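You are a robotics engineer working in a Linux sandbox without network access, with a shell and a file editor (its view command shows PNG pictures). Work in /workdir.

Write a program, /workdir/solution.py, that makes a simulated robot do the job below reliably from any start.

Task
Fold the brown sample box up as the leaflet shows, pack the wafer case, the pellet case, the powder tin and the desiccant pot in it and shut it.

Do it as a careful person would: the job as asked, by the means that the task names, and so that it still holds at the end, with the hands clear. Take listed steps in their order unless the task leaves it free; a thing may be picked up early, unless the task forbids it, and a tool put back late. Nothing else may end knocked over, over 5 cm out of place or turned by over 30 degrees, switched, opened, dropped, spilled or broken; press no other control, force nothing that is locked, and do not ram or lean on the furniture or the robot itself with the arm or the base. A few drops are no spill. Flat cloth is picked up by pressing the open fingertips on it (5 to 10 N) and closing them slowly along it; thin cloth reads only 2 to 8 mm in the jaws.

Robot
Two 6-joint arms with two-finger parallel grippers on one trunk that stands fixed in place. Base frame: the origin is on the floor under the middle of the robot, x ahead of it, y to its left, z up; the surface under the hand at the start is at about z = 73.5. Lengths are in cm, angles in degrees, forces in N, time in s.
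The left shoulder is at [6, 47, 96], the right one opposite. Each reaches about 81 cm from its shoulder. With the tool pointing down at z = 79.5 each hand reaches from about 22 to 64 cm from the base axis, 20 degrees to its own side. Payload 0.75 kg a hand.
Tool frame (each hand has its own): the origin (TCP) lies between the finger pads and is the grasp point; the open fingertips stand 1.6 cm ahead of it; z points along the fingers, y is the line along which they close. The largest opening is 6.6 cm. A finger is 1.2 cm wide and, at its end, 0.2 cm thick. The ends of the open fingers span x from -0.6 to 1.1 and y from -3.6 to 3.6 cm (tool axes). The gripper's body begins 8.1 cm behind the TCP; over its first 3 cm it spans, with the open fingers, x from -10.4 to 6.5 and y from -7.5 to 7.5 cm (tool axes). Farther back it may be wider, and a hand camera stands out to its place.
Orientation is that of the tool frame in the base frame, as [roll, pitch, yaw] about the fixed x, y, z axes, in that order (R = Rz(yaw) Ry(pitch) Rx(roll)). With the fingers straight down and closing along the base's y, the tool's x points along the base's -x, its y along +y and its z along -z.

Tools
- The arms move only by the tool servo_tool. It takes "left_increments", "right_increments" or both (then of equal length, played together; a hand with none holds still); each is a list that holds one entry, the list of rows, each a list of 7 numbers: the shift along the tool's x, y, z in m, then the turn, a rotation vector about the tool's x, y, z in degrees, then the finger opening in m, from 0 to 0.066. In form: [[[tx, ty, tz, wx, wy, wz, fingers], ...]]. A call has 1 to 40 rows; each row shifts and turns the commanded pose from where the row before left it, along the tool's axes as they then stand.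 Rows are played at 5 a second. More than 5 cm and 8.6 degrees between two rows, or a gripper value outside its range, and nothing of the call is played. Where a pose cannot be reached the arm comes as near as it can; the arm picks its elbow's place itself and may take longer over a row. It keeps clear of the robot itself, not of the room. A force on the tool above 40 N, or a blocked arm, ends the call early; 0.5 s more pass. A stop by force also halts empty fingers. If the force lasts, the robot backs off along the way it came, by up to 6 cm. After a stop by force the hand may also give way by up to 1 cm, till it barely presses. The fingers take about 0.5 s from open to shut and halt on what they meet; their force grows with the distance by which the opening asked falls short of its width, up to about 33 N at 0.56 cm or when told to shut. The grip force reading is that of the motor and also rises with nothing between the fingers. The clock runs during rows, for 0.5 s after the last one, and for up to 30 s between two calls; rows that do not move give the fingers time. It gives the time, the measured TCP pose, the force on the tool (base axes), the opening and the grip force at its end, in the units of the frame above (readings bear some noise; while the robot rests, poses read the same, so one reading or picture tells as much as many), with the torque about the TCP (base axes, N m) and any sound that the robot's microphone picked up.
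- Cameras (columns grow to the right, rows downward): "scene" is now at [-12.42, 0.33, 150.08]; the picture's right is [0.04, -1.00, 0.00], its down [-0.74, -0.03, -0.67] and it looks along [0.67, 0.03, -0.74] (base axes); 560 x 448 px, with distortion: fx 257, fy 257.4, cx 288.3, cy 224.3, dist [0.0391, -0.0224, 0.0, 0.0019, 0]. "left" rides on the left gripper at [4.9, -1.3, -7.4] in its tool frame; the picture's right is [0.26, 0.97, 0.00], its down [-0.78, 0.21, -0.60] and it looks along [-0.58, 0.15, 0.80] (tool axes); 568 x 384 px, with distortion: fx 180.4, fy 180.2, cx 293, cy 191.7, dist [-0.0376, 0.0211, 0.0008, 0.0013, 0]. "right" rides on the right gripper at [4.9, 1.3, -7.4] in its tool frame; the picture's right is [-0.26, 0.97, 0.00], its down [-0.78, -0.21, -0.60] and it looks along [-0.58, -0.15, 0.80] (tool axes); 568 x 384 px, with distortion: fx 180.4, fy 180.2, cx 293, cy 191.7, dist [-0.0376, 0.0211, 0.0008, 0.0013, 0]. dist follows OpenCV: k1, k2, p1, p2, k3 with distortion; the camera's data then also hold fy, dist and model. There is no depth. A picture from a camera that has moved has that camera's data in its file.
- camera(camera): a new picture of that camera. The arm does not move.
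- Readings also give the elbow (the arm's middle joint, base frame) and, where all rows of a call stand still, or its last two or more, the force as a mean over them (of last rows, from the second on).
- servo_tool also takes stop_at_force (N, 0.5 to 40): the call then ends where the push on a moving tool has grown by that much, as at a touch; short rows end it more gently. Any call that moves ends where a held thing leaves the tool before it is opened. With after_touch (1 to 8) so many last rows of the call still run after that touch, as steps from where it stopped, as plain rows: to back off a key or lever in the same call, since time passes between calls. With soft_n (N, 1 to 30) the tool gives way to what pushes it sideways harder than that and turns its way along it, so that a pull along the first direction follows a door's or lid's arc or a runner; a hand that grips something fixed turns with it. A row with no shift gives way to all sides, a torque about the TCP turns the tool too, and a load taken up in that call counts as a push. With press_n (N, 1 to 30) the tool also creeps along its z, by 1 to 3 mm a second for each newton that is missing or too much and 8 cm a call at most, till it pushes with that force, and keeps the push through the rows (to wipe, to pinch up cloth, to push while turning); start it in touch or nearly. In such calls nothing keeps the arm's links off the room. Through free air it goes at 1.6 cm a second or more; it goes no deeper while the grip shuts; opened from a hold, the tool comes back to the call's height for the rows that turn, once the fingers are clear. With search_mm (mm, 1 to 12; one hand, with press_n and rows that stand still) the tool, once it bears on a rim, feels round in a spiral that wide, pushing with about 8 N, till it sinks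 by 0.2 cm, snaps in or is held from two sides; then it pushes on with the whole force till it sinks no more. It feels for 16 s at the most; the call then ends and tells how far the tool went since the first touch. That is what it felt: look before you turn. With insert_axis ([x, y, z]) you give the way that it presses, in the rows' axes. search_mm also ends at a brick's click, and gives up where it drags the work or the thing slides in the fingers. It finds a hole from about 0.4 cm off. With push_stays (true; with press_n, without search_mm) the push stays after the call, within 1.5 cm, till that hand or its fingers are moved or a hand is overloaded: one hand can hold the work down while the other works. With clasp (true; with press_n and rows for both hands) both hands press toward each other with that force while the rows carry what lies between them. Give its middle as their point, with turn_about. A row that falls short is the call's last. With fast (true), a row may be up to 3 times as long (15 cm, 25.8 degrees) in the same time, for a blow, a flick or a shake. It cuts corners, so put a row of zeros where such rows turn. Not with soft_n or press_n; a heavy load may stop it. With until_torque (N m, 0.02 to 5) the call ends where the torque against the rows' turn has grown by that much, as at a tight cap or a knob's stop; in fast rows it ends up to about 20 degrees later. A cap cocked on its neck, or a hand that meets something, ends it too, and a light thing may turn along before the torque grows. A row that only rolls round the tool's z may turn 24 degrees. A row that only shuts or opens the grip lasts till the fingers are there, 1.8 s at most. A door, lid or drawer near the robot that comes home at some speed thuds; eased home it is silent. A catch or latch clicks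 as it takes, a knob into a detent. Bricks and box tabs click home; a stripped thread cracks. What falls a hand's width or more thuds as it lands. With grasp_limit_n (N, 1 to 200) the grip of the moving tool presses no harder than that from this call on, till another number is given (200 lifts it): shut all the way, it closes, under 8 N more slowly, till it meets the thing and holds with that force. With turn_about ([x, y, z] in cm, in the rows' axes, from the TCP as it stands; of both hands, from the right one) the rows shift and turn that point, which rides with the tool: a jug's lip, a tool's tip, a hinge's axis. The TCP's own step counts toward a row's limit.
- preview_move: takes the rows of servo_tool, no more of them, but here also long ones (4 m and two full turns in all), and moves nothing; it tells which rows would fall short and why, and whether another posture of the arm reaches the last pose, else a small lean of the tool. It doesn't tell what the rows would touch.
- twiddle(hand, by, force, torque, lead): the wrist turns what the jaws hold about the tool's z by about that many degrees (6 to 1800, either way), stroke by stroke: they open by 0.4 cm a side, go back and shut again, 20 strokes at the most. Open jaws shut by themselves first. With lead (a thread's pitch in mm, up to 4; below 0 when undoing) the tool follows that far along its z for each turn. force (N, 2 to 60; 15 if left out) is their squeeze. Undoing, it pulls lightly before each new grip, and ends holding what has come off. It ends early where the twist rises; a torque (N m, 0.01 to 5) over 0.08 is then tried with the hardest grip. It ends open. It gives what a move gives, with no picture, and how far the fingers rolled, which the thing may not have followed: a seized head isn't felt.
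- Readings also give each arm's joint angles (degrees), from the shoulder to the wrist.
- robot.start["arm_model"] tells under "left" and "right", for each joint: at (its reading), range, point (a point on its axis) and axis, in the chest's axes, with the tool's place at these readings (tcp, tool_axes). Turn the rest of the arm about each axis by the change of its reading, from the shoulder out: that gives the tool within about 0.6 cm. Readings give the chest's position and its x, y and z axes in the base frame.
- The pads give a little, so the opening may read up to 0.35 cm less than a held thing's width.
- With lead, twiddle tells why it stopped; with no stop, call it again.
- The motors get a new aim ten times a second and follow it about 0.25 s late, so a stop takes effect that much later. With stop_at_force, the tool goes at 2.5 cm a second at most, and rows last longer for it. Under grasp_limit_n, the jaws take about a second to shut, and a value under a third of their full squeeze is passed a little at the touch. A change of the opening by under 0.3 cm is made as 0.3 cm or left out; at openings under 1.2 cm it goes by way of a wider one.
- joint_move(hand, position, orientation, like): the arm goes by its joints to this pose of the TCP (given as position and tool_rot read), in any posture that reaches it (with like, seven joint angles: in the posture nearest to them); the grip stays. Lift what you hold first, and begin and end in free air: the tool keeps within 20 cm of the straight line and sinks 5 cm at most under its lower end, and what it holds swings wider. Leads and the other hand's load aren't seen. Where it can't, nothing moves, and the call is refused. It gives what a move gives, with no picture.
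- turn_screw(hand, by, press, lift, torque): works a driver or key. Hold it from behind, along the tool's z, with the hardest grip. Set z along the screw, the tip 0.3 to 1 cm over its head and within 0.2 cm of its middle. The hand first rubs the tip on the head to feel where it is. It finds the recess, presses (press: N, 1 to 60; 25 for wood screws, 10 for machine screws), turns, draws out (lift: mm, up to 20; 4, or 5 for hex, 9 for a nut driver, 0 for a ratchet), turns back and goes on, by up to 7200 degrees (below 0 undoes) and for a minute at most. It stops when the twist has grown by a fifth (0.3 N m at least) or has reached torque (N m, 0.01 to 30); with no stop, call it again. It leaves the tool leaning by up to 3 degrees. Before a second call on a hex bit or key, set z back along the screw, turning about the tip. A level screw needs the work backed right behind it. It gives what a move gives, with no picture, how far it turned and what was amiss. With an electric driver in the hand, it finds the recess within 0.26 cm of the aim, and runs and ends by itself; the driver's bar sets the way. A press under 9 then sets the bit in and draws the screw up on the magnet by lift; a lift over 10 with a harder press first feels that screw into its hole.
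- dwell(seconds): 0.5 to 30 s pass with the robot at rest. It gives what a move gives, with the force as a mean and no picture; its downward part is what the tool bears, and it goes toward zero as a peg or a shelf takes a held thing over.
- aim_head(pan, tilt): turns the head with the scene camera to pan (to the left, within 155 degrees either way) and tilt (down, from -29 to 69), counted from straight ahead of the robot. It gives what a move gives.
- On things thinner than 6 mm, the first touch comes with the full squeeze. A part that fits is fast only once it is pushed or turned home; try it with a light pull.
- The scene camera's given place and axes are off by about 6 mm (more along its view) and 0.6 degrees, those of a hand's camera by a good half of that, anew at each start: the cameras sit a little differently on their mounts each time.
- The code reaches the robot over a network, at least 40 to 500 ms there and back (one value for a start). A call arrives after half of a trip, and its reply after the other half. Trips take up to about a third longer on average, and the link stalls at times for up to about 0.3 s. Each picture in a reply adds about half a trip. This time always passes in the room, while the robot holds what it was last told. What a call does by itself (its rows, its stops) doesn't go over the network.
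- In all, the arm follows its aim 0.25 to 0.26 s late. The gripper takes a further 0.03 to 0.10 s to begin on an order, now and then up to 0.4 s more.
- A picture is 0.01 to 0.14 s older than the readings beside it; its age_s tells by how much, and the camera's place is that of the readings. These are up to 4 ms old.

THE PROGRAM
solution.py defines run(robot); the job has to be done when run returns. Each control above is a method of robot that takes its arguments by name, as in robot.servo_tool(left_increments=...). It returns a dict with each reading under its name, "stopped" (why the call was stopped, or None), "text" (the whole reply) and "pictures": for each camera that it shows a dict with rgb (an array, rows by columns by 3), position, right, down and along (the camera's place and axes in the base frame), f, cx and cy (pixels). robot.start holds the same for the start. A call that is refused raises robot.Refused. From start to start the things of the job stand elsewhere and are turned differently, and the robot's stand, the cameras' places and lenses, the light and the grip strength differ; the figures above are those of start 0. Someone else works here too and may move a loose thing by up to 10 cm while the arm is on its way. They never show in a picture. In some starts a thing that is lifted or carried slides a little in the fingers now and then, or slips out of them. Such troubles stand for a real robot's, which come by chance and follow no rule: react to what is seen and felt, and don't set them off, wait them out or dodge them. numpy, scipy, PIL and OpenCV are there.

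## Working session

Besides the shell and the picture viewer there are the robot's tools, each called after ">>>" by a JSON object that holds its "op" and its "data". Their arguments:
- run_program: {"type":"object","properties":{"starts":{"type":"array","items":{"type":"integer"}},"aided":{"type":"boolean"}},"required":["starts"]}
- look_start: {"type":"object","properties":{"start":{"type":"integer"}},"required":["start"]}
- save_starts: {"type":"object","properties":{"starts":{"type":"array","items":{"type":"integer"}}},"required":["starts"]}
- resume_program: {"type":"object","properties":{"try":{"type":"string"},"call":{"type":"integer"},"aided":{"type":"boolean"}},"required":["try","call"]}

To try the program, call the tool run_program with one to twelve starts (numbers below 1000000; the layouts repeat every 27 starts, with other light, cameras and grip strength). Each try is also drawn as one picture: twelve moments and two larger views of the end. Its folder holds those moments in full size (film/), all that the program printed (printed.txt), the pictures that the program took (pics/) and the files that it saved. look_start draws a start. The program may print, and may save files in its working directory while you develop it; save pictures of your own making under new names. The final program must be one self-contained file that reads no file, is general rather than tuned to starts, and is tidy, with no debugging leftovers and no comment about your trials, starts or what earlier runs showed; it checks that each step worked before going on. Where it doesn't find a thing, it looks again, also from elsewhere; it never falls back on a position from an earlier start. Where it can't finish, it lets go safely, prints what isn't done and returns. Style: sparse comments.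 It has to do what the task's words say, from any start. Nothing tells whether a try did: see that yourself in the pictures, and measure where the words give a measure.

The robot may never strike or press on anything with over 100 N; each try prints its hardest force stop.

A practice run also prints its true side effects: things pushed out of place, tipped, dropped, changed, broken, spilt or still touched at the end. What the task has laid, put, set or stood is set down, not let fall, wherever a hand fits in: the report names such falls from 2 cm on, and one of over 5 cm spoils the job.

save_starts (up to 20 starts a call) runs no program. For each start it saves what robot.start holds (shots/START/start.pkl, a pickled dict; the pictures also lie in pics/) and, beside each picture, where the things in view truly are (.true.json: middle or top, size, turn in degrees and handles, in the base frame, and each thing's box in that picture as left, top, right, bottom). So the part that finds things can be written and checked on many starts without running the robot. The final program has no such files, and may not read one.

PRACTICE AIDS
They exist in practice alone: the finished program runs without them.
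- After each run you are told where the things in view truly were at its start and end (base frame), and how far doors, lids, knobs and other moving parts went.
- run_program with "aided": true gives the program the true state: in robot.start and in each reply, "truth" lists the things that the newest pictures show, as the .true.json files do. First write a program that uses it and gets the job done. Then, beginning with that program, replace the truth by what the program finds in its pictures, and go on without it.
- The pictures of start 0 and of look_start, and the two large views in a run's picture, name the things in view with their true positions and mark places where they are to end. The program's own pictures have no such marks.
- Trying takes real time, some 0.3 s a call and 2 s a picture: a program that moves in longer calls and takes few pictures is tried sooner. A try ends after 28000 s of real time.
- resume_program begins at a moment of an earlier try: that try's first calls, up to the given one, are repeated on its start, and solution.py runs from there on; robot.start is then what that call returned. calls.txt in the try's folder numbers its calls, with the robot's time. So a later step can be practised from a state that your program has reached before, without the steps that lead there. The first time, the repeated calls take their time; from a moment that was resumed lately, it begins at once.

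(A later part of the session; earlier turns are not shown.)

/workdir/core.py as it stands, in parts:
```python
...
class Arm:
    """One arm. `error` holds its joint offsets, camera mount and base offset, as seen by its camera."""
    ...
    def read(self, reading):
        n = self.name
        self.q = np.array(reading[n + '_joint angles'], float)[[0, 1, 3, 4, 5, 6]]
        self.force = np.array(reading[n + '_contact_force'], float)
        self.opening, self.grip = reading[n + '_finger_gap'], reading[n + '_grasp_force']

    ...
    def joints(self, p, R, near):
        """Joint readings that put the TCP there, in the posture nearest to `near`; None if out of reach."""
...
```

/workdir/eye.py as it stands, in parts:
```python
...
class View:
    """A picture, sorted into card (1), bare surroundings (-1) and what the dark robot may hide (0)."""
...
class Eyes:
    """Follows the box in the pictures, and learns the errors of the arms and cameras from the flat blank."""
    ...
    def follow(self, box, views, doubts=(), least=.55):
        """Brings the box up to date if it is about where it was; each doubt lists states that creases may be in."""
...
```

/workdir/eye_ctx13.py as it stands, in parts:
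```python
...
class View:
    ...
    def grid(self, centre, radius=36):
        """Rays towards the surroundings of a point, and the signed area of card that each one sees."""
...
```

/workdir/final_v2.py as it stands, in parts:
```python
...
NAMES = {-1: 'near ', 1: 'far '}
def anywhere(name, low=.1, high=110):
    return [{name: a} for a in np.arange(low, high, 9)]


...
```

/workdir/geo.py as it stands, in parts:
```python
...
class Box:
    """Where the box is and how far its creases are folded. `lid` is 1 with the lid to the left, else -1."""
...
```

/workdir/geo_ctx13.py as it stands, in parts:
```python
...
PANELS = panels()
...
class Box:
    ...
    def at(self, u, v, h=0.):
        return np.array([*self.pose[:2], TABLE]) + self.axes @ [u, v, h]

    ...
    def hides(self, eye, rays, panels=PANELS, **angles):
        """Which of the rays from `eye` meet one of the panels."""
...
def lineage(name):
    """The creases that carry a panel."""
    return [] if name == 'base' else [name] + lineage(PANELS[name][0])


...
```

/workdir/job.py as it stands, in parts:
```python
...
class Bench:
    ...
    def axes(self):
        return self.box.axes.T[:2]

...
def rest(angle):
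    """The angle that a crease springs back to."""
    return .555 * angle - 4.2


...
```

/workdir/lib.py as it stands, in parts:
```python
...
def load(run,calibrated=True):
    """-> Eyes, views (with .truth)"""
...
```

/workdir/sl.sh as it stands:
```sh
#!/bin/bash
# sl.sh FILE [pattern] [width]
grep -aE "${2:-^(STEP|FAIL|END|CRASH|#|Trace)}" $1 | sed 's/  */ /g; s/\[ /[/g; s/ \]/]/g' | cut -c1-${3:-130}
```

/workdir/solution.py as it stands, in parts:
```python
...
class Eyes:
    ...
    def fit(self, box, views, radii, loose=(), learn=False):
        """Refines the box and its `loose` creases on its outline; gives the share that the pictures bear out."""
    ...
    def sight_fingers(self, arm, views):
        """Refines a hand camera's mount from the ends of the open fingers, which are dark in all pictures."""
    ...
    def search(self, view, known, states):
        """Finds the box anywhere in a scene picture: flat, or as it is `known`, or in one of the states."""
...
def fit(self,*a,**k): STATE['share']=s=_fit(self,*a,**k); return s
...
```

>>> {"op": "run_program", "data": {"starts": [191,199,202], "aided": true}}

```text
start 191: the program ran to its end; ended at 263 s after 131 calls; force stops 0; side effects: none; picture: runs/061_start191/film.png
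truly, at the start (base frame, cm): brown sample box middle [43.8, -5.5, 73.6], turned -18.0 degrees; wafer case middle [36.6, 26.9, 74.4], turned 81.0 degrees; brown sample box inside top [43.8, -5.3, 73.8], turned -18.0 degrees; pellet case middle [64.6, 32.9, 74.4], turned -102.0 degrees; powder tin middle [35.9, -27.4, 74.5], turned 175.0 degrees; desiccant pot middle [47.0, -27.7, 74.5], turned -68.0 degrees; brown sample box left back ear middle [36.9, 7.3, 73.6], turned to 0.0 degrees (shut 90.0, open 0.0); brown sample box left front ear middle [30.6, -12.0, 73.6], turned to -0.0 degrees (shut 90.0, open 0.0); brown sample box left lid wing middle [40.9, 16.4, 73.6], turned to 0.0 degrees (shut 90.0, open 0.0); brown sample box wall top middle [39.8, -17.7, 73.6], turned to -0.0 degrees (shut 90.0, open 0.0); brown sample box inner wall middle [39.0, -20.2, 73.6], turned to 0.0 degrees (shut 90.0, open 0.0); brown sample box front wall middle [40.7, -15.1, 73.6], turned to -0.0 degrees (shut 90.0, open 0.0); brown sample box left side middle [33.7, -2.2, 73.6], turned to -0.0 degrees (shut 90.0, open 0.0); brown sample box back wall middle [46.9, 4.1, 73.6], turned to -0.0 degrees (shut 90.0, open 0.0); brown sample box lid middle [49.9, 13.2, 73.6], turned to 0.0 degrees (shut 90.0, open 0.0); brown sample box right front ear middle [50.7, -18.5, 73.6], turned to -0.0 degrees (shut 90.0, open 0.0)
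truly, at the end (base frame, cm): brown sample box middle [39.2, -6.8, 73.6], turned -6.0 degrees; wafer case middle [39.5, 35.6, 74.4], turned 70.0 degrees; brown sample box inside top [39.2, -6.6, 73.8], turned -6.0 degrees; pellet case middle [64.6, 32.9, 74.4], turned -102.0 degrees; powder tin middle [35.9, -37.3, 74.5], turned 174.0 degrees; desiccant pot middle [46.8, -36.0, 74.5], turned -78.0 degrees; brown sample box wall top middle [37.9, -19.5, 73.7], turned to 1.0 degrees (shut 90.0, open 0.0); brown sample box lid flap middle [42.2, 21.8, 73.7], turned to 0.3 degrees (shut 90.0, open 0.0); brown sample box front wall middle [38.2, -16.8, 73.6], turned to -0.0 degrees (shut 90.0, open 0.0); brown sample box inner wall middle [37.6, -22.2, 73.7], turned to -0.0 degrees (shut 90.0, open 0.0); brown sample box right front ear middle [47.4, -17.9, 75.8], turned to -11.4 degrees (shut 90.0, open 0.0); brown sample box lid middle [41.2, 12.7, 73.7], turned to -0.0 degrees (shut 90.0, open 0.0); brown sample box left lid wing middle [31.8, 14.0, 73.7], turned to 0.2 degrees (shut 90.0, open 0.0); brown sample box left front ear middle [28.6, -15.8, 75.8], turned to -19.5 degrees (shut 90.0, open 0.0); brown sample box right lid wing middle [50.7, 12.1, 73.7], turned to 0.1 degrees (shut 90.0, open 0.0); brown sample box right side middle [47.9, -7.7, 76.0], turned to 75.7 degrees (shut 90.0, open 0.0)
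truly, parts that move: brown sample box left back ear turns from 90 (shut) to 0 (open) degrees: 0 at the start, -29.5 to 0 on the way, -21 at the end; brown sample box left front ear turns from 90 (shut) to 0 (open) degrees: -0 at the start, -29.5 to 0.1 on the way, -19.5 at the end; brown sample box left lid wing turns from 90 (shut) to 0 (open) degrees: 0 at the start, 0 to 0.2 on the way, 0.2 at the end; brown sample box wall top turns from 90 (shut) to 0 (open) degrees: -0 at the start, -0 to 1.1 on the way, 1 at the end; brown sample box inner wall turns from 90 (shut) to 0 (open) degrees: 0 at the start, 0 to 0 on the way, -0 at the end; brown sample box front wall turns from 90 (shut) to 0 (open) degrees: -0 at the start, -0.1 to 0.1 on the way, -0 at the end; brown sample box left side turns from 90 (shut) to 0 (open) degrees: -0 at the start, -0 to 148.3 on the way, 76.9 at the end; brown sample box back wall turns from 90 (shut) to 0 (open) degrees: -0 at the start, -0.1 to 0.2 on the way, 0.2 at the end
Trying again: the fingers missed the powder tin

start 199: the program ran to its end; ended at 232 s after 125 calls; force stops 0; side effects: none; picture: runs/061_start199/film.png
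truly, at the start (base frame, cm): brown sample box middle [48.3, -6.6, 73.6], turned 1.0 degrees; wafer case middle [42.9, 32.0, 74.4], turned -160.0 degrees; brown sample box inside top [48.3, -6.5, 73.8], turned 1.0 degrees; pellet case middle [57.0, 41.1, 74.4], turned -23.0 degrees; powder tin middle [52.6, -29.8, 74.5], turned -125.0 degrees; desiccant pot middle [44.6, -43.2, 74.5], turned -157.0 degrees; brown sample box left front ear middle [38.0, -17.1, 73.6], turned to -0.0 degrees (shut 90.0, open 0.0); brown sample box left lid wing middle [38.3, 13.1, 73.6], turned to 0.0 degrees (shut 90.0, open 0.0); brown sample box wall top middle [48.6, -19.4, 73.6], turned to -0.0 degrees (shut 90.0, open 0.0); brown sample box inner wall middle [48.7, -22.1, 73.6], turned to 0.0 degrees (shut 90.0, open 0.0); brown sample box front wall middle [48.6, -16.7, 73.6], turned to -0.0 degrees (shut 90.0, open 0.0); brown sample box left side middle [37.7, -6.9, 73.6], turned to -0.0 degrees (shut 90.0, open 0.0); brown sample box left back ear middle [37.5, 3.1, 73.6], turned to 0.0 degrees (shut 90.0, open 0.0); brown sample box lid middle [47.8, 13.0, 73.6], turned to 0.0 degrees (shut 90.0, open 0.0); brown sample box lid flap middle [47.6, 22.1, 73.6], turned to 0.0 degrees (shut 90.0, open 0.0); brown sample box back wall middle [48.1, 3.5, 73.6], turned to -0.0 degrees (shut 90.0, open 0.0)
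truly, at the end (base frame, cm): brown sample box middle [38.5, -6.2, 73.6], turned -6.0 degrees; wafer case middle [39.9, 40.1, 74.4], turned 168.0 degrees; brown sample box inside top [38.5, -6.0, 73.8], turned -6.0 degrees; pellet case middle [57.0, 41.1, 74.4], turned -23.0 degrees; powder tin middle [54.4, -37.3, 74.5], turned -134.0 degrees; desiccant pot middle [44.6, -43.2, 74.5], turned -157.0 degrees; brown sample box lid flap middle [41.5, 22.4, 73.7], turned to 0.3 degrees (shut 90.0, open 0.0); brown sample box wall top middle [37.2, -18.9, 73.7], turned to 0.5 degrees (shut 90.0, open 0.0); brown sample box inner wall middle [36.9, -21.6, 73.7], turned to -0.0 degrees (shut 90.0, open 0.0); brown sample box front wall middle [37.4, -16.2, 73.6], turned to -0.0 degrees (shut 90.0, open 0.0); brown sample box lid middle [40.6, 13.3, 73.7], turned to -0.0 degrees (shut 90.0, open 0.0); brown sample box right front ear middle [46.7, -17.3, 75.8], turned to -11.3 degrees (shut 90.0, open 0.0); brown sample box left lid wing middle [31.1, 14.6, 73.7], turned to 0.3 degrees (shut 90.0, open 0.0); brown sample box left front ear middle [27.8, -15.2, 75.8], turned to -20.6 degrees (shut 90.0, open 0.0); brown sample box right lid wing middle [50.1, 12.6, 73.7], turned to 0.3 degrees (shut 90.0, open 0.0); brown sample box right side middle [47.2, -7.1, 76.0], turned to 75.3 degrees (shut 90.0, open 0.0)
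truly, parts that move: brown sample box left front ear turns from 90 (shut) to 0 (open) degrees: -0 at the start, -32.1 to 0.1 on the way, -20.6 at the end; brown sample box left lid wing turns from 90 (shut) to 0 (open) degrees: 0 at the start, 0 to 0.3 on the way, 0.3 at the end; brown sample box wall top turns from 90 (shut) to 0 (open) degrees: -0 at the start, -0 to 0.5 on the way, 0.5 at the end; brown sample box inner wall turns from 90 (shut) to 0 (open) degrees: 0 at the start, 0 to 0 on the way, -0 at the end; brown sample box front wall turns from 90 (shut) to 0 (open) degrees: -0 at the start, -0.1 to 0.1 on the way, -0 at the end; brown sample box left side turns from 90 (shut) to 0 (open) degrees: -0 at the start, -0 to 149 on the way, 77.5 at the end; brown sample box left back ear turns from 90 (shut) to 0 (open) degrees: 0 at the start, -32.1 to 0 on the way, -22.3 at the end; brown sample box lid turns from 90 (shut) to 0 (open) degrees: 0 at the start, -0.1 to 0.1 on the way, -0 at the end

start 202: the program ran to its end; ended at 276 s after 136 calls; force stops 0; side effects: none; picture: runs/061_start202/film.png
truly, at the start (base frame, cm): brown sample box middle [46.6, -7.5, 73.6], turned -7.0 degrees; wafer case middle [46.3, 40.3, 74.4], turned 0.0 degrees; brown sample box inside top [46.6, -7.3, 73.8], turned -7.0 degrees; pellet case middle [43.0, 28.5, 74.4], turned -108.0 degrees; powder tin middle [54.2, -33.8, 74.5], turned -36.0 degrees; desiccant pot middle [36.8, -27.7, 74.5], turned -119.0 degrees; brown sample box left front ear middle [34.9, -16.4, 73.6], turned to -0.0 degrees (shut 90.0, open 0.0); brown sample box left side middle [36.1, -6.2, 73.6], turned to -0.0 degrees (shut 90.0, open 0.0); brown sample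 box left lid wing middle [39.6, 13.4, 73.6], turned to 0.0 degrees (shut 90.0, open 0.0); brown sample box left back ear middle [37.4, 3.7, 73.6], turned to 0.0 degrees (shut 90.0, open 0.0); brown sample box front wall middle [45.4, -17.5, 73.6], turned to -0.0 degrees (shut 90.0, open 0.0); brown sample box wall top middle [45.1, -20.2, 73.6], turned to -0.0 degrees (shut 90.0, open 0.0); brown sample box inner wall middle [44.7, -22.9, 73.6], turned to 0.0 degrees (shut 90.0, open 0.0); brown sample box lid middle [49.0, 12.0, 73.6], turned to 0.0 degrees (shut 90.0, open 0.0); brown sample box back wall middle [47.8, 2.5, 73.6], turned to -0.0 degrees (shut 90.0, open 0.0); brown sample box lid flap middle [50.1, 21.0, 73.6], turned to 0.0 degrees (shut 90.0, open 0.0)
truly, at the end (base frame, cm): brown sample box middle [39.9, -6.4, 73.7], turned -5.0 degrees; wafer case middle [46.3, 40.3, 74.4], turned 0.0 degrees; brown sample box inside top [39.9, -6.2, 73.8], turned -5.0 degrees; pellet case middle [35.7, 33.0, 74.4], turned -112.0 degrees; powder tin middle [54.2, -33.8, 74.5], turned -36.0 degrees; desiccant pot middle [39.3, -36.2, 74.5], turned -133.0 degrees; brown sample box lid flap middle [42.3, 22.2, 73.7], turned to 0.3 degrees (shut 90.0, open 0.0); brown sample box wall top middle [38.8, -19.1, 73.7], turned to 0.6 degrees (shut 90.0, open 0.0); brown sample box right front ear middle [48.2, -17.3, 75.8], turned to -9.5 degrees (shut 90.0, open 0.0); brown sample box front wall middle [39.0, -16.4, 73.6], turned to -0.0 degrees (shut 90.0, open 0.0); brown sample box inner wall middle [38.6, -21.8, 73.7], turned to -0.0 degrees (shut 90.0, open 0.0); brown sample box lid middle [41.6, 13.2, 73.6], turned to 0.0 degrees (shut 90.0, open 0.0);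 brown sample box left lid wing middle [32.1, 14.3, 73.7], turned to 0.2 degrees (shut 90.0, open 0.0); brown sample box left front ear middle [29.4, -15.6, 75.8], turned to -20.2 degrees (shut 90.0, open 0.0); brown sample box right side middle [48.6, -7.1, 76.0], turned to 75.1 degrees (shut 90.0, open 0.0); brown sample box right lid wing middle [51.1, 12.7, 73.7], turned to 0.3 degrees (shut 90.0, open 0.0)
truly, parts that move: brown sample box left front ear turns from 90 (shut) to 0 (open) degrees: -0 at the start, -29.6 to 0.1 on the way, -20.2 at the end; brown sample box left side turns from 90 (shut) to 0 (open) degrees: -0 at the start, -0 to 148.4 on the way, 77.6 at the end; brown sample box left lid wing turns from 90 (shut) to 0 (open) degrees: 0 at the start, 0 to 0.2 on the way, 0.2 at the end; brown sample box left back ear turns from 90 (shut) to 0 (open) degrees: 0 at the start, -29.6 to 0 on the way, -22.4 at the end; brown sample box front wall turns from 90 (shut) to 0 (open) degrees: -0 at the start, -0.1 to 0.1 on the way, -0 at the end; brown sample box wall top turns from 90 (shut) to 0 (open) degrees: -0 at the start, -0 to 0.6 on the way, 0.6 at the end; brown sample box inner wall turns from 90 (shut) to 0 (open) degrees: 0 at the start, 0 to 0 on the way, -0 at the end; brown sample box lid turns from 90 (shut) to 0 (open) degrees: 0 at the start, -0.1 to 0.1 on the way, 0 at the end
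Trying again: the fingers missed the pellet case
```

```bash
cd /workdir && for s in 191 199 202; do echo == $s; ./sl.sh runs/061_start$s/log.txt '^(STEP|FAIL|END|CRASH|LOOK|#)' 150; done; cat runs/061_start199/pics/*scene.json | head -40
```

```text
== 191
STEP calibrate call 0 t 0
LOOK 4 1 0.91 [43.6 -5. -18.5]
LOOK 30 1 0.91 [43.6 -5. -18.5] d [-0.2 0.5 -0.5]
STEP make_room call 30 t 36.0
LOOK 32 1 0.91 [44.2 -5. -17.6] d [0.4 0.5 0.4]
STEP park desiccant pot call 34 t 45.6
LOOK 40 1 0.91 [44.3 -5.2 -17.2] d [0.5 0.5 0.8]
STEP park powder tin call 42 t 67.0
FAIL park the fingers missed the powder tin
FAIL make_room the fingers missed the powder tin
STEP regroup call 43 t 72.8
STEP make_room call 44 t 75.5
LOOK 46 1 0.91 [44.3 -5.2 -17.2] d [0.5 0.5 0.8]
STEP park wafer case call 48 t 84.0
LOOK 54 1 0.91 [44.3 -5.2 -17.2] d [0.5 0.5 0.8]
LOOK 58 3 0.95 [44.3 -5.2 -17.2] d [0.5 0.5 0.8]
STEP fold_side -1 call 58 t 106.5
LOOK 64 3 0.94 [44.2 -2.9 -3.3] d [0.5 0.6 0.7] nS=0/0 nFE=0/0 nBE=0/0
LOOK 70 3 0.94 [44.1 -2.7 -1.5] d [0.4 0.6 0.5] nS=0/0 nFE=0/0 nBE=0/0
STEP pinch_up 9 37 call 70 t 130.1
LOOK 87 3 0.94 [44.3 -2.6 -1.7] d [0.4 0.6 0.3] nS=14/15 nFE=0/0 nBE=0/0
LOOK 98 3 0.94 [44.4 -2.8 -1.7] d [0.4 0.5 0.3] nS=78/77 nFE=-21/-21 nBE=-21/-21
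STEP fold_side 1 call 98 t 190.6
LOOK 104 3 0.93 [39.7 -6.2 -5.2] d [0.4 0.5 0.8] fS=0/0 fFE=0/0 fBE=0/0
STEP pinch_up 9 37 call 104 t 202.3
LOOK 120 3 0.93 [39.6 -6.1 -5.2] d [0.4 0.5 0.8] fS=15/16 fFE=0/0 fBE=0/0
LOOK 131 3 0.93 [39.6 -6.3 -5.5] d [0.4 0.5 0.5] fS=78/76 fFE=-15/-11 fBE=-13/-11
END 261.3 front=-0 top=1 inner=-0 back=0 lid=-0 flap=0 nS=77 nFE=-20 nBE=-21 nW=0 fS=76 fFE=-11 fBE=-11 fW=0 pel[21.1 41.4 0.9] des[10. -28.9 1.] waf[
== 199
STEP calibrate call 0 t 0
LOOK 4 1 0.90 [47.7 -6. 1.5]
LOOK 30 1 0.90 [47.7 -6. 1.5] d [-0.6 0.6 0.5]
STEP make_room call 30 t 32.4
LOOK 32 1 0.90 [49. -6.7 1.3] d [0.7 -0.1 0.3]
STEP park powder tin call 34 t 41.5
LOOK 40 1 0.90 [48.9 -6.7 1.3] d [0.6 -0.1 0.3]
STEP park wafer case call 42 t 61.1
LOOK 48 1 0.90 [48.9 -6.7 1.3] d [0.6 -0.1 0.3]
LOOK 52 3 0.94 [49. -6.7 1.2] d [0.7 -0.1 0.2]
STEP fold_side -1 call 52 t 81.7
LOOK 58 3 0.95 [44.8 -3.2 0.1] d [0.7 -0. 0.1] nS=0/0 nFE=0/0 nBE=0/0
STEP pinch_up 9 37 call 58 t 92.6
LOOK 75 3 0.95 [45.2 -3.1 0.4] d [0.6 -0.1 -0.6] nS=14/16 nFE=0/0 nBE=0/0
LOOK 86 3 0.95 [45.4 -3.3 0.8] d [0.7 -0.1 -0.2] nS=79/79 nFE=-24/-24 nBE=-25/-25
STEP fold_side 1 call 86 t 151.3
LOOK 92 3 0.94 [40.2 -6.1 -4.3] d [0.7 -0.1 -0.3] fS=0/0 fFE=0/0 fBE=0/0
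LOOK 98 3 0.94 [39.6 -6.2 -5.] d [0.6 -0.1 0.] fS=0/0 fFE=0/0 fBE=0/0
STEP pinch_up 9 37 call 98 t 173.6
LOOK 114 3 0.94 [39.1 -6. -5.7] d [0.7 -0.1 0.3] fS=13/14 fFE=0/0 fBE=0/0
LOOK 125 3 0.93 [39.2 -6.2 -6.2] d [0.7 -0. -0.2] fS=77/75 fFE=-13/-11 fBE=-12/-11
END 230.2 front=-0 top=0 inner=-0 back=0 lid=-0 flap=0 nS=78 nFE=-21 nBE=-22 nW=0 fS=75 fFE=-11 fBE=-11 fW=0 pel[12.6 49. 0.9] des[9.4 -36.2 1.] waf[-
== 202
STEP calibrate call 0 t 0
LOOK 4 1 0.90 [46.2 -9.3 -6.7]
LOOK 30 1 0.90 [46.2 -9.3 -6.8] d [-0.4 -1.8 0.2]
STEP make_room call 30 t 38.2
LOOK 32 1 0.90 [46.7 -7.2 -6.7] d [0.1 0.3 0.3]
STEP park desiccant pot call 34 t 48.2
LOOK 40 1 0.90 [46.7 -7.2 -6.7] d [0.1 0.3 0.3]
STEP park pellet case call 42 t 69.4
FAIL park the fingers missed the pellet case
FAIL make_room the fingers missed the pellet case
STEP regroup call 43 t 76.7
STEP make_room call 44 t 79.3
LOOK 46 1 0.90 [46.7 -7.2 -6.7] d [0.1 0.3 0.3]
LOOK 50 3 0.94 [46.7 -7.2 -6.8] d [0.1 0.3 0.2]
STEP fold_side -1 call 50 t 88.5
LOOK 56 3 0.94 [44.9 -3.3 0.3] d [0.1 0.4 0.3] nS=0/0 nFE=0/0 nBE=0/-0
LOOK 62 3 0.95 [44.2 -3. 0.1] d [0.1 0.3 0.1] nS=0/0 nFE=0/0 nBE=0/-0
STEP pinch_up 9 37 call 62 t 112.5
FAIL pinch_up check
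LOOK 75 3 0.94 [44.5 -2.8 0.5] d [0.1 0.3 0.5] nS=0/2 nFE=0/0 nBE=0/0
STEP pinch_up 7 37 call 75 t 138.5
LOOK 92 3 0.95 [44.6 -2.7 0.7] d [0. 0.4 0.7] nS=17/17 nFE=0/0 nBE=0/0
LOOK 103 3 0.95 [44.7 -2.8 0.7] d [0. 0.4 -0.3] nS=78/78 nFE=-23/-23 nBE=-23/-23
STEP fold_side 1 call 103 t 200.5
LOOK 109 3 0.94 [39.8 -6.2 -4.7] d [0.1 0.3 0.3] fS=0/0 fFE=0/0 fBE=0/0
STEP pinch_up 9 37 call 109 t 212.7
LOOK 125 3 0.94 [40. -5.9 -4.6] d [0.1 0.4 0.4] fS=13/14 fFE=0/0 fBE=0/0
LOOK 136 3 0.93 [39.9 -6. -4.8] d [0. 0.4 0.2] fS=75/75 fFE=-11/-10 fBE=0/-9
END 273.9 front=-0 top=1 inner=-0 back=0 lid=0 flap=0 nS=78 nFE=-20 nBE=-22 nW=0 fS=75 fFE=-10 fBE=-9 fW=0 pel[-7.5 38.6 0.9] des[1.9 -30.1 1.] waf[2.
{"position": [-13.09, 0.37, 149.16], "right": [0.049, -0.9988, 0.0], "down": [-0.8118, -0.0398, -0.5825], "along": [0.5818, 0.0285, -0.8128], "f": 271.0, "cx": 288.3, "cy": 224.3, "fy": 271.4, "dist": [0.0391, -0.0224, 0.0, 0.0019, 0], "model": "radial", "age_s": 0.108}{"position": [-13.09, 0.37, 149.16], "right": [0.049, -0.9988, 0.0], "down": [-0.8118, -0.0398, -0.5825], "along": [0.5818, 0.0285, -0.8128], "f": 271.0, "cx": 288.3, "cy": 224.3, "fy": 271.4, "dist": [0.0391, -0.0224, 0.0, 0.0019, 0], "model": "radial", "age_s": 0.096}{"position": [-13.1, 0.37, 149.16], "right": [0.049, -0.9988, 0.0], "down": [-0.8118, -0.0398, -0.5825], "along": [0.5818, 0.0285, -0.8128], "f": 271.0, "cx": 288.3, "cy": 224.3, "fy": 271.4, "dist": [0.0391, -0.0224, 0.0, 0.0019, 0], "model": "radial", "age_s": 0.098}{"position": [-13.09, 0.37, 149.16], "right": [0.049, -0.9988, 0.0], "down": [-0.8118, -0.0398, -0.5825], "along": [0.5818, 0.0285, -0.8128], "f": 271.0, "cx": 288.3, "cy": 224.3, "fy": 271.4, "dist": [0.0391, -0.0224, 0.0, 0.0019, 0], "model": "radial", "age_s": 0.102}{"position": [-13.1, 0.37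, 149.16], "right": [0.0489, -0.9988, 0.0], "down": [-0.8118, -0.0398, -0.5825], "along": [0.5818, 0.0285, -0.8128], "f": 271.0, "cx": 288.3, "cy": 224.3, "fy": 271.4, "dist": [0.0391, -0.0224, 0.0, 0.0019, 0], "model": "radial", "age_s": 0.104}{"position": [-13.1, 0.37, 149.16], "right": [0.049, -0.9988, 0.0], "down": [-0.8118, -0.0398, -0.5825], "along": [0.5818, 0.0285, -0.8128], "f": 271.0, "cx": 288.3, "cy": 224.3, "fy": 271.4, "dist": [0.0391, -0.0224, 0.0, 0.0019, 0], "model": "radial", "age_s": 0.12}{"position": [-13.09, 0.37, 149.16], "right": [0.049, -0.9988, 0.0], "down": [-0.8118, -0.0398, -0.5825], "along": [0.5818, 0.0285, -0.8128], "f": 271.0, "cx": 288.3, "cy": 224.3, "fy": 271.4, "dist": [0.0391, -0.0224, 0.0, 0.0019, 0], "model": "radial", "age_s": 0.105}{"position": [-13.09, 0.37, 149.16], "right": [0.049, -0.9988, 0.0], "down": [-0.8118, -0.0398, -0.5825], "along": [0.5818, 0.0285, -0.8128], "f": 271.0, "cx": 288.3, "cy": 224.3, "fy": 271.4, "dist": [0.0391, -0.0224, 0.0, 0.0019, 0], "model": "radial", "age_s": 0.122}{"position": [-13.09, 0.37, 149.16], "right": [0.049, -0.9988, 0.0], "down": [-0.8118, -0.0398, -0.5825], "along": [0.5818, 0.0285, -0.8128], "f": 271.0, "cx": 288.3, "cy": 224.3, "fy": 271.4, "dist": [0.0391, -0.0224, 0.0, 0.0019, 0], "model": "radial", "age_s": 0.104}{"position": [-13.09, 0.37, 149.16], "right": [0.049, -0.9988, 0.0], "down": [-0.8118, -0.0398, -0.5825], "along": [0.5818, 0.0285, -0.8128], "f": 271.0, "cx": 288.3, "cy": 224.3, "fy": 271.4, "dist": [0.0391, -0.0224, 0.0, 0.0019, 0], "model": "radial", "age_s": 0.105}{"position": [-13.09, 0.37, 149.16], "right": [0.049, -0.9988, 0.0], "down": [-0.8118, -0.0398, -0.5825], "along": [0.5818, 0.0285, -0.8128], "f": 271.0, "cx": 288.3, "cy": 224.3, "fy": 271.4, "dist": [0.0391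, -0.0224, 0.0, 0.0019, 0], "model": "radial", "age_s": 0.099}{"position": [-13.09, 0.37, 149.16], "right": [0.049, -0.9988, 0.0], "down": [-0.8118, -0.0398, -0.5825], "along": [0.5818, 0.0285, -0.8128], "f": 271.0, "cx": 288.3, "cy": 224.3, "fy": 271.4, "dist": [0.0391, -0.0224, 0.0, 0.0019, 0], "model": "radial", "age_s": 0.108}{"position": [-13.09, 0.37, 149.16], "right": [0.049, -0.9988, 0.0], "down": [-0.8118, -0.0398, -0.5825], "along": [0.5818, 0.0285, -0.8128], "f": 271.0, "cx": 288.3, "cy": 224.3, "fy": 271.4, "dist": [0.0391, -0.0224, 0.0, 0.0019, 0], "model": "radial", "age_s": 0.12}{"position": [-13.09, 0.37, 149.16], "right": [0.049, -0.9988, 0.0], "down": [-0.8118, -0.0398, -0.5825], "along": [0.5818, 0.0285, -0.8128], "f": 271.0, "cx": 288.3, "cy": 224.3, "fy": 271.4, "dist": [0.0391, -0.0224, 0.0, 0.0019, 0], "model": "radial", "age_s": 0.101}
```

```bash
cd /workdir && cat > rp.py <<'E'
"""offline replay of a clean run's pictures with a dev run's calibration"""
import sys,pickle,json,glob,numpy as np
from PIL import Image
src=''.join(open('/workdir/'+f).read() for f in('core.py','geo.py','eye.py','job.py'))
exec(src)
np.set_printoptions(precision=2,suppress=True,linewidth=200)
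def loadall(f):
    out=[]
    with open(f,'rb') as h:
        while True:
            try: out.append(pickle.load(h))
            except EOFError: return out
def pic(d,n):
    f=glob.glob('%s/pics/%03d_*.png'%(d,n))[0]
    p=json.load(open(f[:-3]+'json')); p['rgb']=np.array(Image.open(f).convert('RGB')); p['position']=np.array(p['position']); p['name']=f.split('_')[-1][:-4]
    return p
class B: pass
def setup(dev,stage):
    st=[s for s in loadall(dev+'/stages.pkl') if s['stage']==stage][0]
    body=B(); body.robot=None; body.arms=[]
    for v in st['arms']:
        a=Arm.__new__(Arm); vars(a).update(v); body.arms.append(a)
    eyes=Eyes(body); eyes.head.error=st['head']
    vs=loadall(dev+'/views.pkl'); nums=sorted(int(f.split('/')[-1][:3]) for f in glob.glob(dev+'/pics/*.png') if not f.split('/')[-1].startswith('000'))
    for v,n in zip(vs,nums):
        v['pic']=n
        if v['name']!='scene':
            a=body.arms[v['name']=='right']; a.q=v['q']; a.mnt=View(pic(dev,n),a).mount
    return st,eyes,vs
def view(eyes,d,n):
    p=pic(d,n)
    if p['name']=='scene': return View(p,eyes.head)
    a=eyes.holders[p['name']=='right']; axes=np.array([p[k] for k in('right','down','along')]).T
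    R=Rotation.from_matrix(axes@a.mnt[1].T).as_matrix(); t=p['position']-R@a.mnt[0]
    e=a.error; a.error=np.zeros(18); a.q=a.joints(t,R,np.array([0,0,90,0,80,0.])); a.error=e
    return View(p,a)
E
cat > rp1.py <<'E'
from rp import *
s=sys.argv[1]; dev='runs/061_start'+s; d='runs/060_start'+s
st,eyes,vs=setup(dev,('fold_side',1))
b=vs[-1]['box']; box=Box(*b[0],b[1],b[2]); print(box.pose,{k:round(float(v),1) for k,v in box.angle.items() if v})
doubts=vs[-1]['doubts']
nums=sorted(int(f.split('/')[-1][:3]) for f in glob.glob(d+'/pics/*scene.png'))
box.angle['far side']=rest(148)
for n in [n for n in nums if n>=int(sys.argv[2])][:int(sys.argv[3])]:
    views=[view(eyes,d,k) for k in(n-2,n-1,n)]
    ok=eyes.follow(box,views,doubts)
    print(n,ok,box.pose,{k:round(float(v),1) for k,v in box.angle.items() if v and 'far' in k})
E
python3 rp1.py 199 158 6; for s in 191 202; do ls runs/060_start$s/pics | grep scene.png | cut -c1-3 | tr '\n' ' '; echo; done
```

```text
[39.07 -5.95 -5.66] {'near side': 79.1, 'near front ear': -24.4, 'near back ear': -24.9, 'far side': 77.9}
158 True [39.47 -6.2  -4.88] {'far side': 77.1, 'far front ear': -12.6, 'far back ear': -12.4}
170 True [39.46 -6.27 -5.07] {'far side': 82.6, 'far front ear': -18.9, 'far back ear': -18.4}
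182 True [39.63 -6.19 -4.75] {'far side': 82.6, 'far front ear': -18.8, 'far back ear': -18.8}
195 True [39.7  -5.8  -4.82] {'far side': 82.5, 'far front ear': -18.6, 'far back ear': -18.8}
207 True [40.46 -5.8  -4.23] {'far side': 82.6, 'far front ear': -18.7, 'far back ear': -18.7}
213 True [39.51 -6.1  -4.5 ] {'far side': 82.3, 'far front ear': -19.6, 'far back ear': -18.6}
000 004 034 036 047 058 069 074 081 088 105 125 138 144 158 173 190 202 214 226 238 249 262 273 279 290 301 313 319 332 344 355 367 378 391 397 408 419 430 
000 004 035 037 048 059 064 071 078 099 113 120 138 151 163 175 187 201 207 219 231 244 250 262 274 287 293 304 315 326 332 343 354 365 
```

```bash
cd /workdir && cat > rp2.py <<'E'
from rp import *
s=sys.argv[1]; dev='runs/061_start'+s; d='runs/060_start'+s
st,eyes,vs=setup(dev,('fold_side',1))
print('dev errors'); [print(h.error) for h in eyes.holders]
for h in eyes.holders: h.error=np.zeros(18)
files=sorted(f.split('/')[-1][:-4] for f in glob.glob(d+'/pics/*.png') if '000_' not in f)
N=[int(f[:3]) for f in files]; print(files[:24])
scene=view(eyes,d,N[0]); box=eyes.search(scene,None,[]); print(eyes.follow(box,[scene],[]),box.pose,box.lid)
views=[view(eyes,d,n) for n in N[1:18]]
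print(eyes.follow(box,[views[-1]],[],.8),box.pose)
print(eyes.fit(box,views,(4,3,2,1.2,.7,.4,.25,.25),learn=True))
for arm in eyes.holders[:2]: eyes.sight_fingers(arm,[v for v in views if v.holder is arm])
[print(h.error) for h in eyes.holders]
pickle.dump([h.error for h in eyes.holders],open('v/err%s.pkl'%s,'wb'))
b=vs[-1]['box']; box=Box(*b[0],b[1],b[2]); doubts=vs[-1]['doubts']
nums=sorted(int(f.split('/')[-1][:3]) for f in glob.glob(d+'/pics/*scene.png'))
for n in [n for n in nums if n>=int(sys.argv[2])][:int(sys.argv[3])]:
    views=[view(eyes,d,k) for k in(n-2,n-1,n)]
    ok=eyes.follow(box,views,doubts)
    print(n,ok,box.pose,{k:round(float(v),1) for k,v in box.angle.items() if v and 'far' in k})
E
python3 rp2.py 199 158 6; cmp runs/060_start199/solution.py final_v2.py; sed -n 1,95p runs/060_start199/calls.txt | awk '{printf "%s %s %s; ", $1,$2,substr($4,1,3)}'
```

```text
dev errors
[ 0.05 -0.12 -0.24  0.32 -2.57 -0.92 -0.    0.14 -0.49 -0.07 -0.04 -0.21 -0.19 -0.05 -0.2   0.05  0.08 -0.01]
[ 0.23  0.3   0.02 -1.46 -1.64 -0.71 -0.17 -0.26  0.25 -0.15 -0.46  0.21 -0.11  0.18 -0.12 -0.3  -0.46  0.04]
[ 0.    0.    0.    0.    0.    0.    0.57 -0.23 -0.45 -0.08 -0.51 -0.28  0.    0.    0.    0.    0.    0.  ]
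['004_scene', '006_left', '007_right', '010_left', '011_right', '013_left', '014_right', '017_left', '018_right', '020_left', '021_right', '024_left', '025_right', '027_left', '028_right', '031_left', '032_right', '034_scene', '036_scene', '039_right', '047_scene', '050_left', '058_scene', '061_left']
True [47.68 -6.04  1.52] 1
True [47.68 -6.02  1.52]
0.9805623047552933
[ 0.05 -0.1  -0.27  0.31 -2.55 -0.95 -0.09  0.07 -0.54 -0.11  0.05 -0.23 -0.2   0.01 -0.3  -0.02  0.06 -0.01]
[ 0.23  0.27  0.01 -1.48 -1.61 -0.71 -0.2  -0.21  0.23 -0.11 -0.45  0.24 -0.11  0.12 -0.15 -0.27 -0.42  0.04]
[ 0.    0.    0.    0.    0.    0.    0.57 -0.24 -0.46 -0.09 -0.51 -0.3   0.    0.    0.    0.    0.    0.  ]
158 True [39.5  -6.22 -4.91] {'far side': 77.0, 'far front ear': -12.7, 'far back ear': -12.2}
170 True [39.49 -6.29 -5.09] {'far side': 82.6, 'far front ear': -18.9, 'far back ear': -18.3}
182 True [39.66 -6.21 -4.77] {'far side': 82.6, 'far front ear': -18.9, 'far back ear': -18.8}
195 True [39.73 -5.82 -4.84] {'far side': 82.5, 'far front ear': -18.7, 'far back ear': -18.7}
207 True [40.49 -5.82 -4.26] {'far side': 82.6, 'far front ear': -18.8, 'far back ear': -18.6}
213 True [39.54 -6.12 -4.54] {'far side': 82.2, 'far front ear': -19.8, 'far back ear': -18.5}
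1 2.5 ser; 2 3.5 joi; 3 4.4 joi; 4 4.6 cam; 5 7.5 ser; 6 7.7 cam; 7 8.1 cam; 8 10.0 ser; 9 10.2 cam; 10 10.6 cam; 11 12.9 ser; 12 13.1 cam; 13 13.5 cam; 14 16.6 ser; 15 16.8 cam; 16 17.2 cam; 17 19.9 ser; 18 20.1 cam; 19 20.5 cam; 20 23.0 ser; 21 23.3 cam; 22 23.7 cam; 23 25.8 ser; 24 26.0 cam; 25 26.4 cam; 26 28.9 ser; 27 29.1 cam; 28 29.5 cam; 29 32.5 ser; 30 32.7 cam; 31 35.3 ser; 32 35.5 cam; 33 41.9 ser; 34 42.1 cam; 35 46.7 ser; 36 48.8 ser; 37 51.0 ser; 38 53.1 ser; 39 55.4 ser; 40 55.6 cam; 41 61.7 ser; 42 62.0 cam; 43 67.7 ser; 44 70.2 ser; 45 72.1 ser; 46 74.3 ser; 47 76.2 ser; 48 76.4 cam; 49 82.2 ser; 50 82.4 cam; 51 82.8 cam; 52 83.2 cam; 53 87.2 ser; 54 90.8 ser; 55 93.0 ser; 56 93.2 cam; 57 93.6 cam; 58 94.0 cam; 59 98.8 ser; 60 101.0 ser; 61 102.3 ser; 62 103.7 ser; 63 105.6 ser; 64 107.2 ser; 65 109.1 ser; 66 111.1 ser; 67 113.1 ser; 68 117.2 ser; 69 117.5 cam; 70 117.8 cam; 71 118.2 cam; 72 123.1 ser; 73 125.2 ser; 74 126.6 ser; 75 127.9 ser; 76 129.8 ser; 77 131.9 ser; 78 133.7 ser; 79 135.5 ser; 80 137.4 ser; 81 139.2 ser; 82 141.1 ser; 83 143.0 ser; 84 146.8 ser; 85 147.0 cam; 86 147.4 cam; 87 147.8 cam; 88 151.8 ser; 89 156.4 ser; 90 158.1 ser; 91 161.9 ser; 92 165.6 ser; 93 168.4 ser; 94 171.9 ser; 95 174.9 ser; 
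```

```bash
cd /workdir && cat > rp3.py <<'E'
from rp import *
s='199'; dev='runs/061_start'+s; d='runs/060_start'+s
st,eyes,vs=setup(dev,('fold_side',1))
for h,e in zip(eyes.holders,pickle.load(open('v/err199.pkl','rb'))): h.error=e
def D(s): return [anywhere(NAMES[s]+'side')] + [anywhere(NAMES[s] + ear, -36.1, 10) for ear in ('front ear', 'back ear')]
box=Box(48.9,-6.7,1.3,1)
for n,doubts,pose,exp in ((63,[],None,{}),(70,D(-1),(44.8,-3,0),{}),(86,D(-1),None,{}),(106,D(-1),None,{'near side':14}),(120,D(-1),None,{'near side':rest(148)}),
      (127,D(1),(39.2,-6.2,-5),{}),(145,D(1),None,{'far side':14}),(158,D(1),None,{'far side':rest(148)}),(170,D(1),None,{'far side':rest(148)}),(182,D(1),None,{})):
    if pose: box.pose=np.array(pose,float)
    box.angle.update(exp)
    views=[view(eyes,d,k) for k in(n-2,n-1,n)]
    ok=eyes.follow(box,views,doubts)
    print(n,ok,box.pose,{k:round(float(v),1) for k,v in box.angle.items() if v})
E
python3 rp3.py; grep -n "def fold_flap" -A14 final_v2.py;  grep -n "def fold_side" -A9 final_v2.py
```

```text
63 True [49.01 -6.73  1.2 ] {}
70 True [45.03 -3.18  0.42] {}
86 True [45.12 -3.07  0.54] {}
106 True [45.4  -3.01  0.82] {'near side': 13.5}
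120 True [45.58 -3.14  0.97] {'near side': 77.9, 'near front ear': -21.9, 'near back ear': -22.4}
127 True [39.89 -6.2  -4.19] {'near side': 77.9, 'near front ear': -21.9, 'near back ear': -22.5}
145 True [39.54 -6.08 -4.52] {'near side': 77.9, 'near front ear': -21.9, 'near back ear': -22.5, 'far side': 13.4}
158 True [39.49 -6.22 -4.91] {'near side': 77.9, 'near front ear': -21.9, 'near back ear': -22.6, 'far side': 77.0, 'far front ear': -12.7, 'far back ear': -12.3}
170 True [39.49 -6.29 -5.09] {'near side': 77.9, 'near front ear': -21.9, 'near back ear': -22.7, 'far side': 82.6, 'far front ear': -18.9, 'far back ear': -18.4}
182 True [39.66 -6.21 -4.77] {'near side': 77.9, 'near front ear': -21.9, 'near back ear': -22.7, 'far side': 82.6, 'far front ear': -18.9, 'far back ear': -18.8}
950:    def fold_flap(self, arm, name, prop, pinch_at, hinge, out, side, length, top, more, early, late):
951-        """Starts a flap if it lies flat, then bends it far enough over to stand by itself; gives its angle."""
952-        if not self.start_flap(arm, {name: 14}, pinch_at, out, side, length, 37):
953-            return 0
954-        A = self.box.axes
955-        over = self.box.at(*np.add(hinge, np.multiply(out, length - 1)), 7)
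956-        self.move((arm, [Way(over, hand(A @ [*out, 0], early[0], A @ [*side, 0], early[1]))]))
957-        self.move(self.prop(self.aft if arm is self.fore else self.fore, *prop))
958-        self.sweep(arm, name, hinge, out, side, length, top, more, early, late)
959-        self.move(self.withdraw(arm))
960-        self.part()
961-        return self.look({name: rest(top - 8)})[name]
962-
963-    def fold_side(self, s):
964-        name = NAMES[s] + 'side'
963:    def fold_side(self, s):
964-        name = NAMES[s] + 'side'
965-        self.doubts = [anywhere(name)] + [anywhere(NAMES[s] + ear, -36.1, 10) for ear in ('front ear', 'back ear')]
966-        self.shift(name)
967-        tilts = ((22, 28), (10, 25)) if s > 0 else ((26, 5), (5, 15))
968-        return self.fold_flap(self.fore, name, (-2 * s, 5, 35), (8.1 * s, -5.5), (8.1 * s, -4.5), (s, 0), (0, -1),
969-                              4.85, 156, 13, *tilts) > 68
970-
971-    def fold_wing(self, s):
972-        name = NAMES[s] + 'wing'
```

```bash
cd /workdir && cat > rp4.py <<'E'
from rp import *
s='199'; dev='runs/061_start'+s; d='runs/060_start'+s
st,eyes,vs=setup(dev,('fold_side',1))
for h,e in zip(eyes.holders,pickle.load(open('v/err199.pkl','rb'))): h.error=e
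def D(s): return [anywhere(NAMES[s]+'side')] + [anywhere(NAMES[s] + ear, -36.1, 10) for ear in ('front ear', 'back ear')]
def scores(box,views,states):
    moving = [n for n in PANELS if set(states[0]) & set(lineage(n))]
    for view in views:
        rays, area = view.grid(box.at(0, 0))
        free = ~box.hides(view.eye, rays, set(PANELS) - set(moving))
        rays, area = rays[free], area[free]
        print('  ',view.holder.name,np.array([area @ box.hides(view.eye, rays, moving, **state) for state in states]).round(0))
for n in 158,170,182,195:
    views=[view(eyes,d,k) for k in(n-2,n-1,n)]
    for a in .1,30,78:
        box=Box(39.5,-6.2,-4.9,1); box.angle.update({'near side': 77.9, 'near front ear': -21.9, 'near back ear': -22.5,'far side':a})
        ok=eyes.follow(box,views,D(1))
        print(n,a,ok,box.pose,{k:round(float(v),1) for k,v in box.angle.items() if v and 'far' in k})
    box.angle.update({'far front ear':0,'far back ear':0})
    scores(box,views,D(1)[0])
E
python3 rp4.py
```

```text
158 0.1 True [39.5  -6.24 -4.93] {'far side': 6.5, 'far front ear': 11.8, 'far back ear': 11.9}
158 30 True [39.5  -6.24 -4.93] {'far side': 6.5, 'far front ear': 11.7, 'far back ear': 11.9}
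158 78 True [39.49 -6.22 -4.91] {'far side': 77.0, 'far front ear': -12.7, 'far back ear': -12.2}
   left [83. 94. 94. 88. 86. 83. 86. 87. 92. 88. 70. 49. 26.]
   right [55. 56. 54. 51. 52. 53. 52. 55. 57. 54. 41. 29. 14.]
   scene [75. 77. 70. 65. 61. 60. 61. 66. 74. 74. 62. 47. 30.]
170 0.1 True [39.51 -6.3  -5.11] {'far side': 0.2, 'far front ear': 14.4, 'far back ear': 16.0}
170 30 True [39.51 -6.29 -5.1 ] {'far side': 0.2, 'far front ear': 14.3, 'far back ear': 15.7}
170 78 True [39.51 -6.29 -5.1 ] {'far side': 0.2, 'far front ear': 14.4, 'far back ear': 15.6}
   left [76. 77. 69. 65. 59. 57. 56. 57. 62. 70. 58. 40. 21.]
   right [47. 46. 43. 41. 41. 41. 41. 43. 47. 49. 37. 24. 11.]
   scene [65. 60. 53. 47. 43. 44. 45. 51. 58. 62. 57. 41. 25.]
182 0.1 True [39.68 -6.22 -4.79] {'far side': -0.2, 'far front ear': 15.3, 'far back ear': 16.6}
182 30 True [39.68 -6.22 -4.79] {'far side': -0.2, 'far front ear': 15.3, 'far back ear': 16.6}
182 78 True [39.68 -6.22 -4.79] {'far side': -0.2, 'far front ear': 15.3, 'far back ear': 16.6}
   left [73. 73. 67. 63. 58. 55. 51. 57. 61. 68. 58. 40. 24.]
   right [45. 44. 43. 38. 37. 36. 38. 40. 44. 45. 36. 24. 12.]
   scene [66. 59. 53. 46. 43. 43. 44. 49. 56. 64. 58. 43. 28.]
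195 0.1 True [39.75 -5.83 -4.86] {'far side': 0.1, 'far front ear': 14.4, 'far back ear': 16.6}
195 30 True [39.75 -5.83 -4.86] {'far side': 0.1, 'far front ear': 14.3, 'far back ear': 16.6}
195 78 True [39.75 -5.83 -4.86] {'far side': 0.1, 'far front ear': 14.3, 'far back ear': 16.6}
   left [71. 73. 69. 65. 59. 56. 55. 57. 61. 68. 57. 41. 24.]
   right [46. 46. 42. 39. 36. 38. 42. 44. 45. 46. 39. 25. 11.]
   scene [64. 56. 50. 45. 41. 40. 43. 47. 53. 63. 56. 42. 27.]
```

```bash
cd /workdir && nproc; free -g | head -2; ls runs/*/views.pkl | wc -l; for f in runs/*/views.pkl; do echo -n "$(dirname $f | cut -d/ -f2 | sed 's/_start/:/'):$(grep -ac '^LOOK.* d ' $(dirname $f)/log.txt) "; done; echo; head -30 t7.py; head -12 t6.py t5.py
```

```text
2
               total        used        free      shared  buff/cache   available
Mem:               3           0           3           0           0           3
70
034:27:0 035:27:0 035:28:0 035:42:0 035:44:0 036:54:34 036:55:32 036:58:44 036:69:36 037:54:64 037:55:39 037:58:64 037:69:93 038:54:10 038:69:8 039:54:36 039:55:39 039:58:54 039:66:27 039:75:28 039:79:37 040:66:0 041:54:5 042:54:44 042:58:40 042:66:25 042:75:30 042:77:41 042:79:44 043:77:4 044:66:2 045:109:43 045:110:39 045:111:41 045:113:54 045:114:43 045:116:59 045:117:27 045:118:47 045:119:39 045:121:38 045:122:38 045:123:25 046:113:12 047:116:1 048:113:3 049:123:4 050:117:3 051:135:37 051:139:38 051:142:38 051:147:38 051:151:39 051:152:43 051:153:46 051:154:40 051:155:40 051:156:38 051:157:38 051:158:40 053:163:26 054:163:4 055:163:3 056:163:3 057:163:5 058:163:2 059:163:2 061:191:13 061:199:12 061:202:13 
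from lib import *
def crop(v,p,h=6):
    return (v.plan(np.array([p[0],p[1],75.5]),(h,h),h/60)[0][::-1,::-1,::-1].clip(0,1.2)*210).astype(np.uint8).copy()
A=[];B=[]
for run in('035_start27','035_start28','035_start42','035_start44'):
    E,W=load(run); c=W[20].truth['powder tin']['centre']; A+=[crop(W[20],c),crop(W[17],c)]
A.append(crop(W[17],(71,53)))
for n,p in((2,(70,58)),(13,(73,54)),(26,(69,51)),(20,(73,-26)),(22,(72,-29)),(7,(73,27)),(1,(72,46)),(19,(72,31)),(6,(74,32))):
    v=View(Stub(n).start['pictures']['scene'],Head()); A.append(crop(v,p)); B.append(crop(v,things(n)['powder tin']['centre']))
sheet(A+B,9)
==> t6.py <==
from lib import *
V=[]
def box_of(T):
    t=T['brown sample box']; y=t['yaw']; return Box(*t['centre'][:2],(y+90)%180-90,1 if abs(y)<90 else -1)
for run in('035_start27','035_start28','035_start42','035_start44'):
    E,W=load(run); T={k:t for w in W for k,t in w.truth.items()}; V.append((W[17],T,run[-2:])); N=('wafer case','pellet case','powder tin','desiccant pot')
    print([ ' '.join('%.2f'%find_thing(v,box_of(T),m,np.array(v.truth[n]['centre']),(6,6))[0] for m in N) for n,v in zip(N,W[18:])])
for n in (2,3,4,7,9,12,13,14,15,18,19,20,22,25):
    r=Stub(n); V.append((View(r.start['pictures']['scene'],Head()),things(n),n))
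t=time.time(); ims=[]
for v,T,n in V:
    b=box_of(T); out=[]

==> t5.py <==
from lib import *
for run in('035_start27','035_start28','035_start42','035_start44'):
    E,V=load(run,False); b=E.search(V[0]); T=V[0].truth['brown sample box']; t=time.time()
    sh=E.fit(b,V[:18],(4,3,2,1.2,.7,.4,.25,.25),learn=True)
    for h in E.holders[:2]:
        e=h.error.copy(); E.sight_fingers(h,[v for v in V[:18] if v.holder is h]); print('  mount',h.error[6:12],'d',(h.error-e)[3:9])
    for v in V: v.aim()
    print(run,'%.2f %.2f'%(sh,E.fit(b,V[:18],(.25,))),b.pose,'%.1fs'%(time.time()-t))
    for n,v in zip(THINGS,V[18:]):
        T=v.truth[n]; p,yaw,s=find_thing(v,n,np.array(T['centre'])+[1,-1,0],(8,8)); per=90 if 'waf' in n else 180
        p2,y2,s2=find_thing(V[17],n,np.array([50,5,0]),(24,56),.2)
        print('  ',n[:3],(p-T['centre'])[:2],(yaw-T['yaw']+per/2)%per-per/2 if 'case' in n else '','%.2f'%s,'scene',(p2-T['centre'])[:2],(y2-T['yaw']+per/2)%per-per/2 if 'case' in n else '','%.2f'%s2)
```

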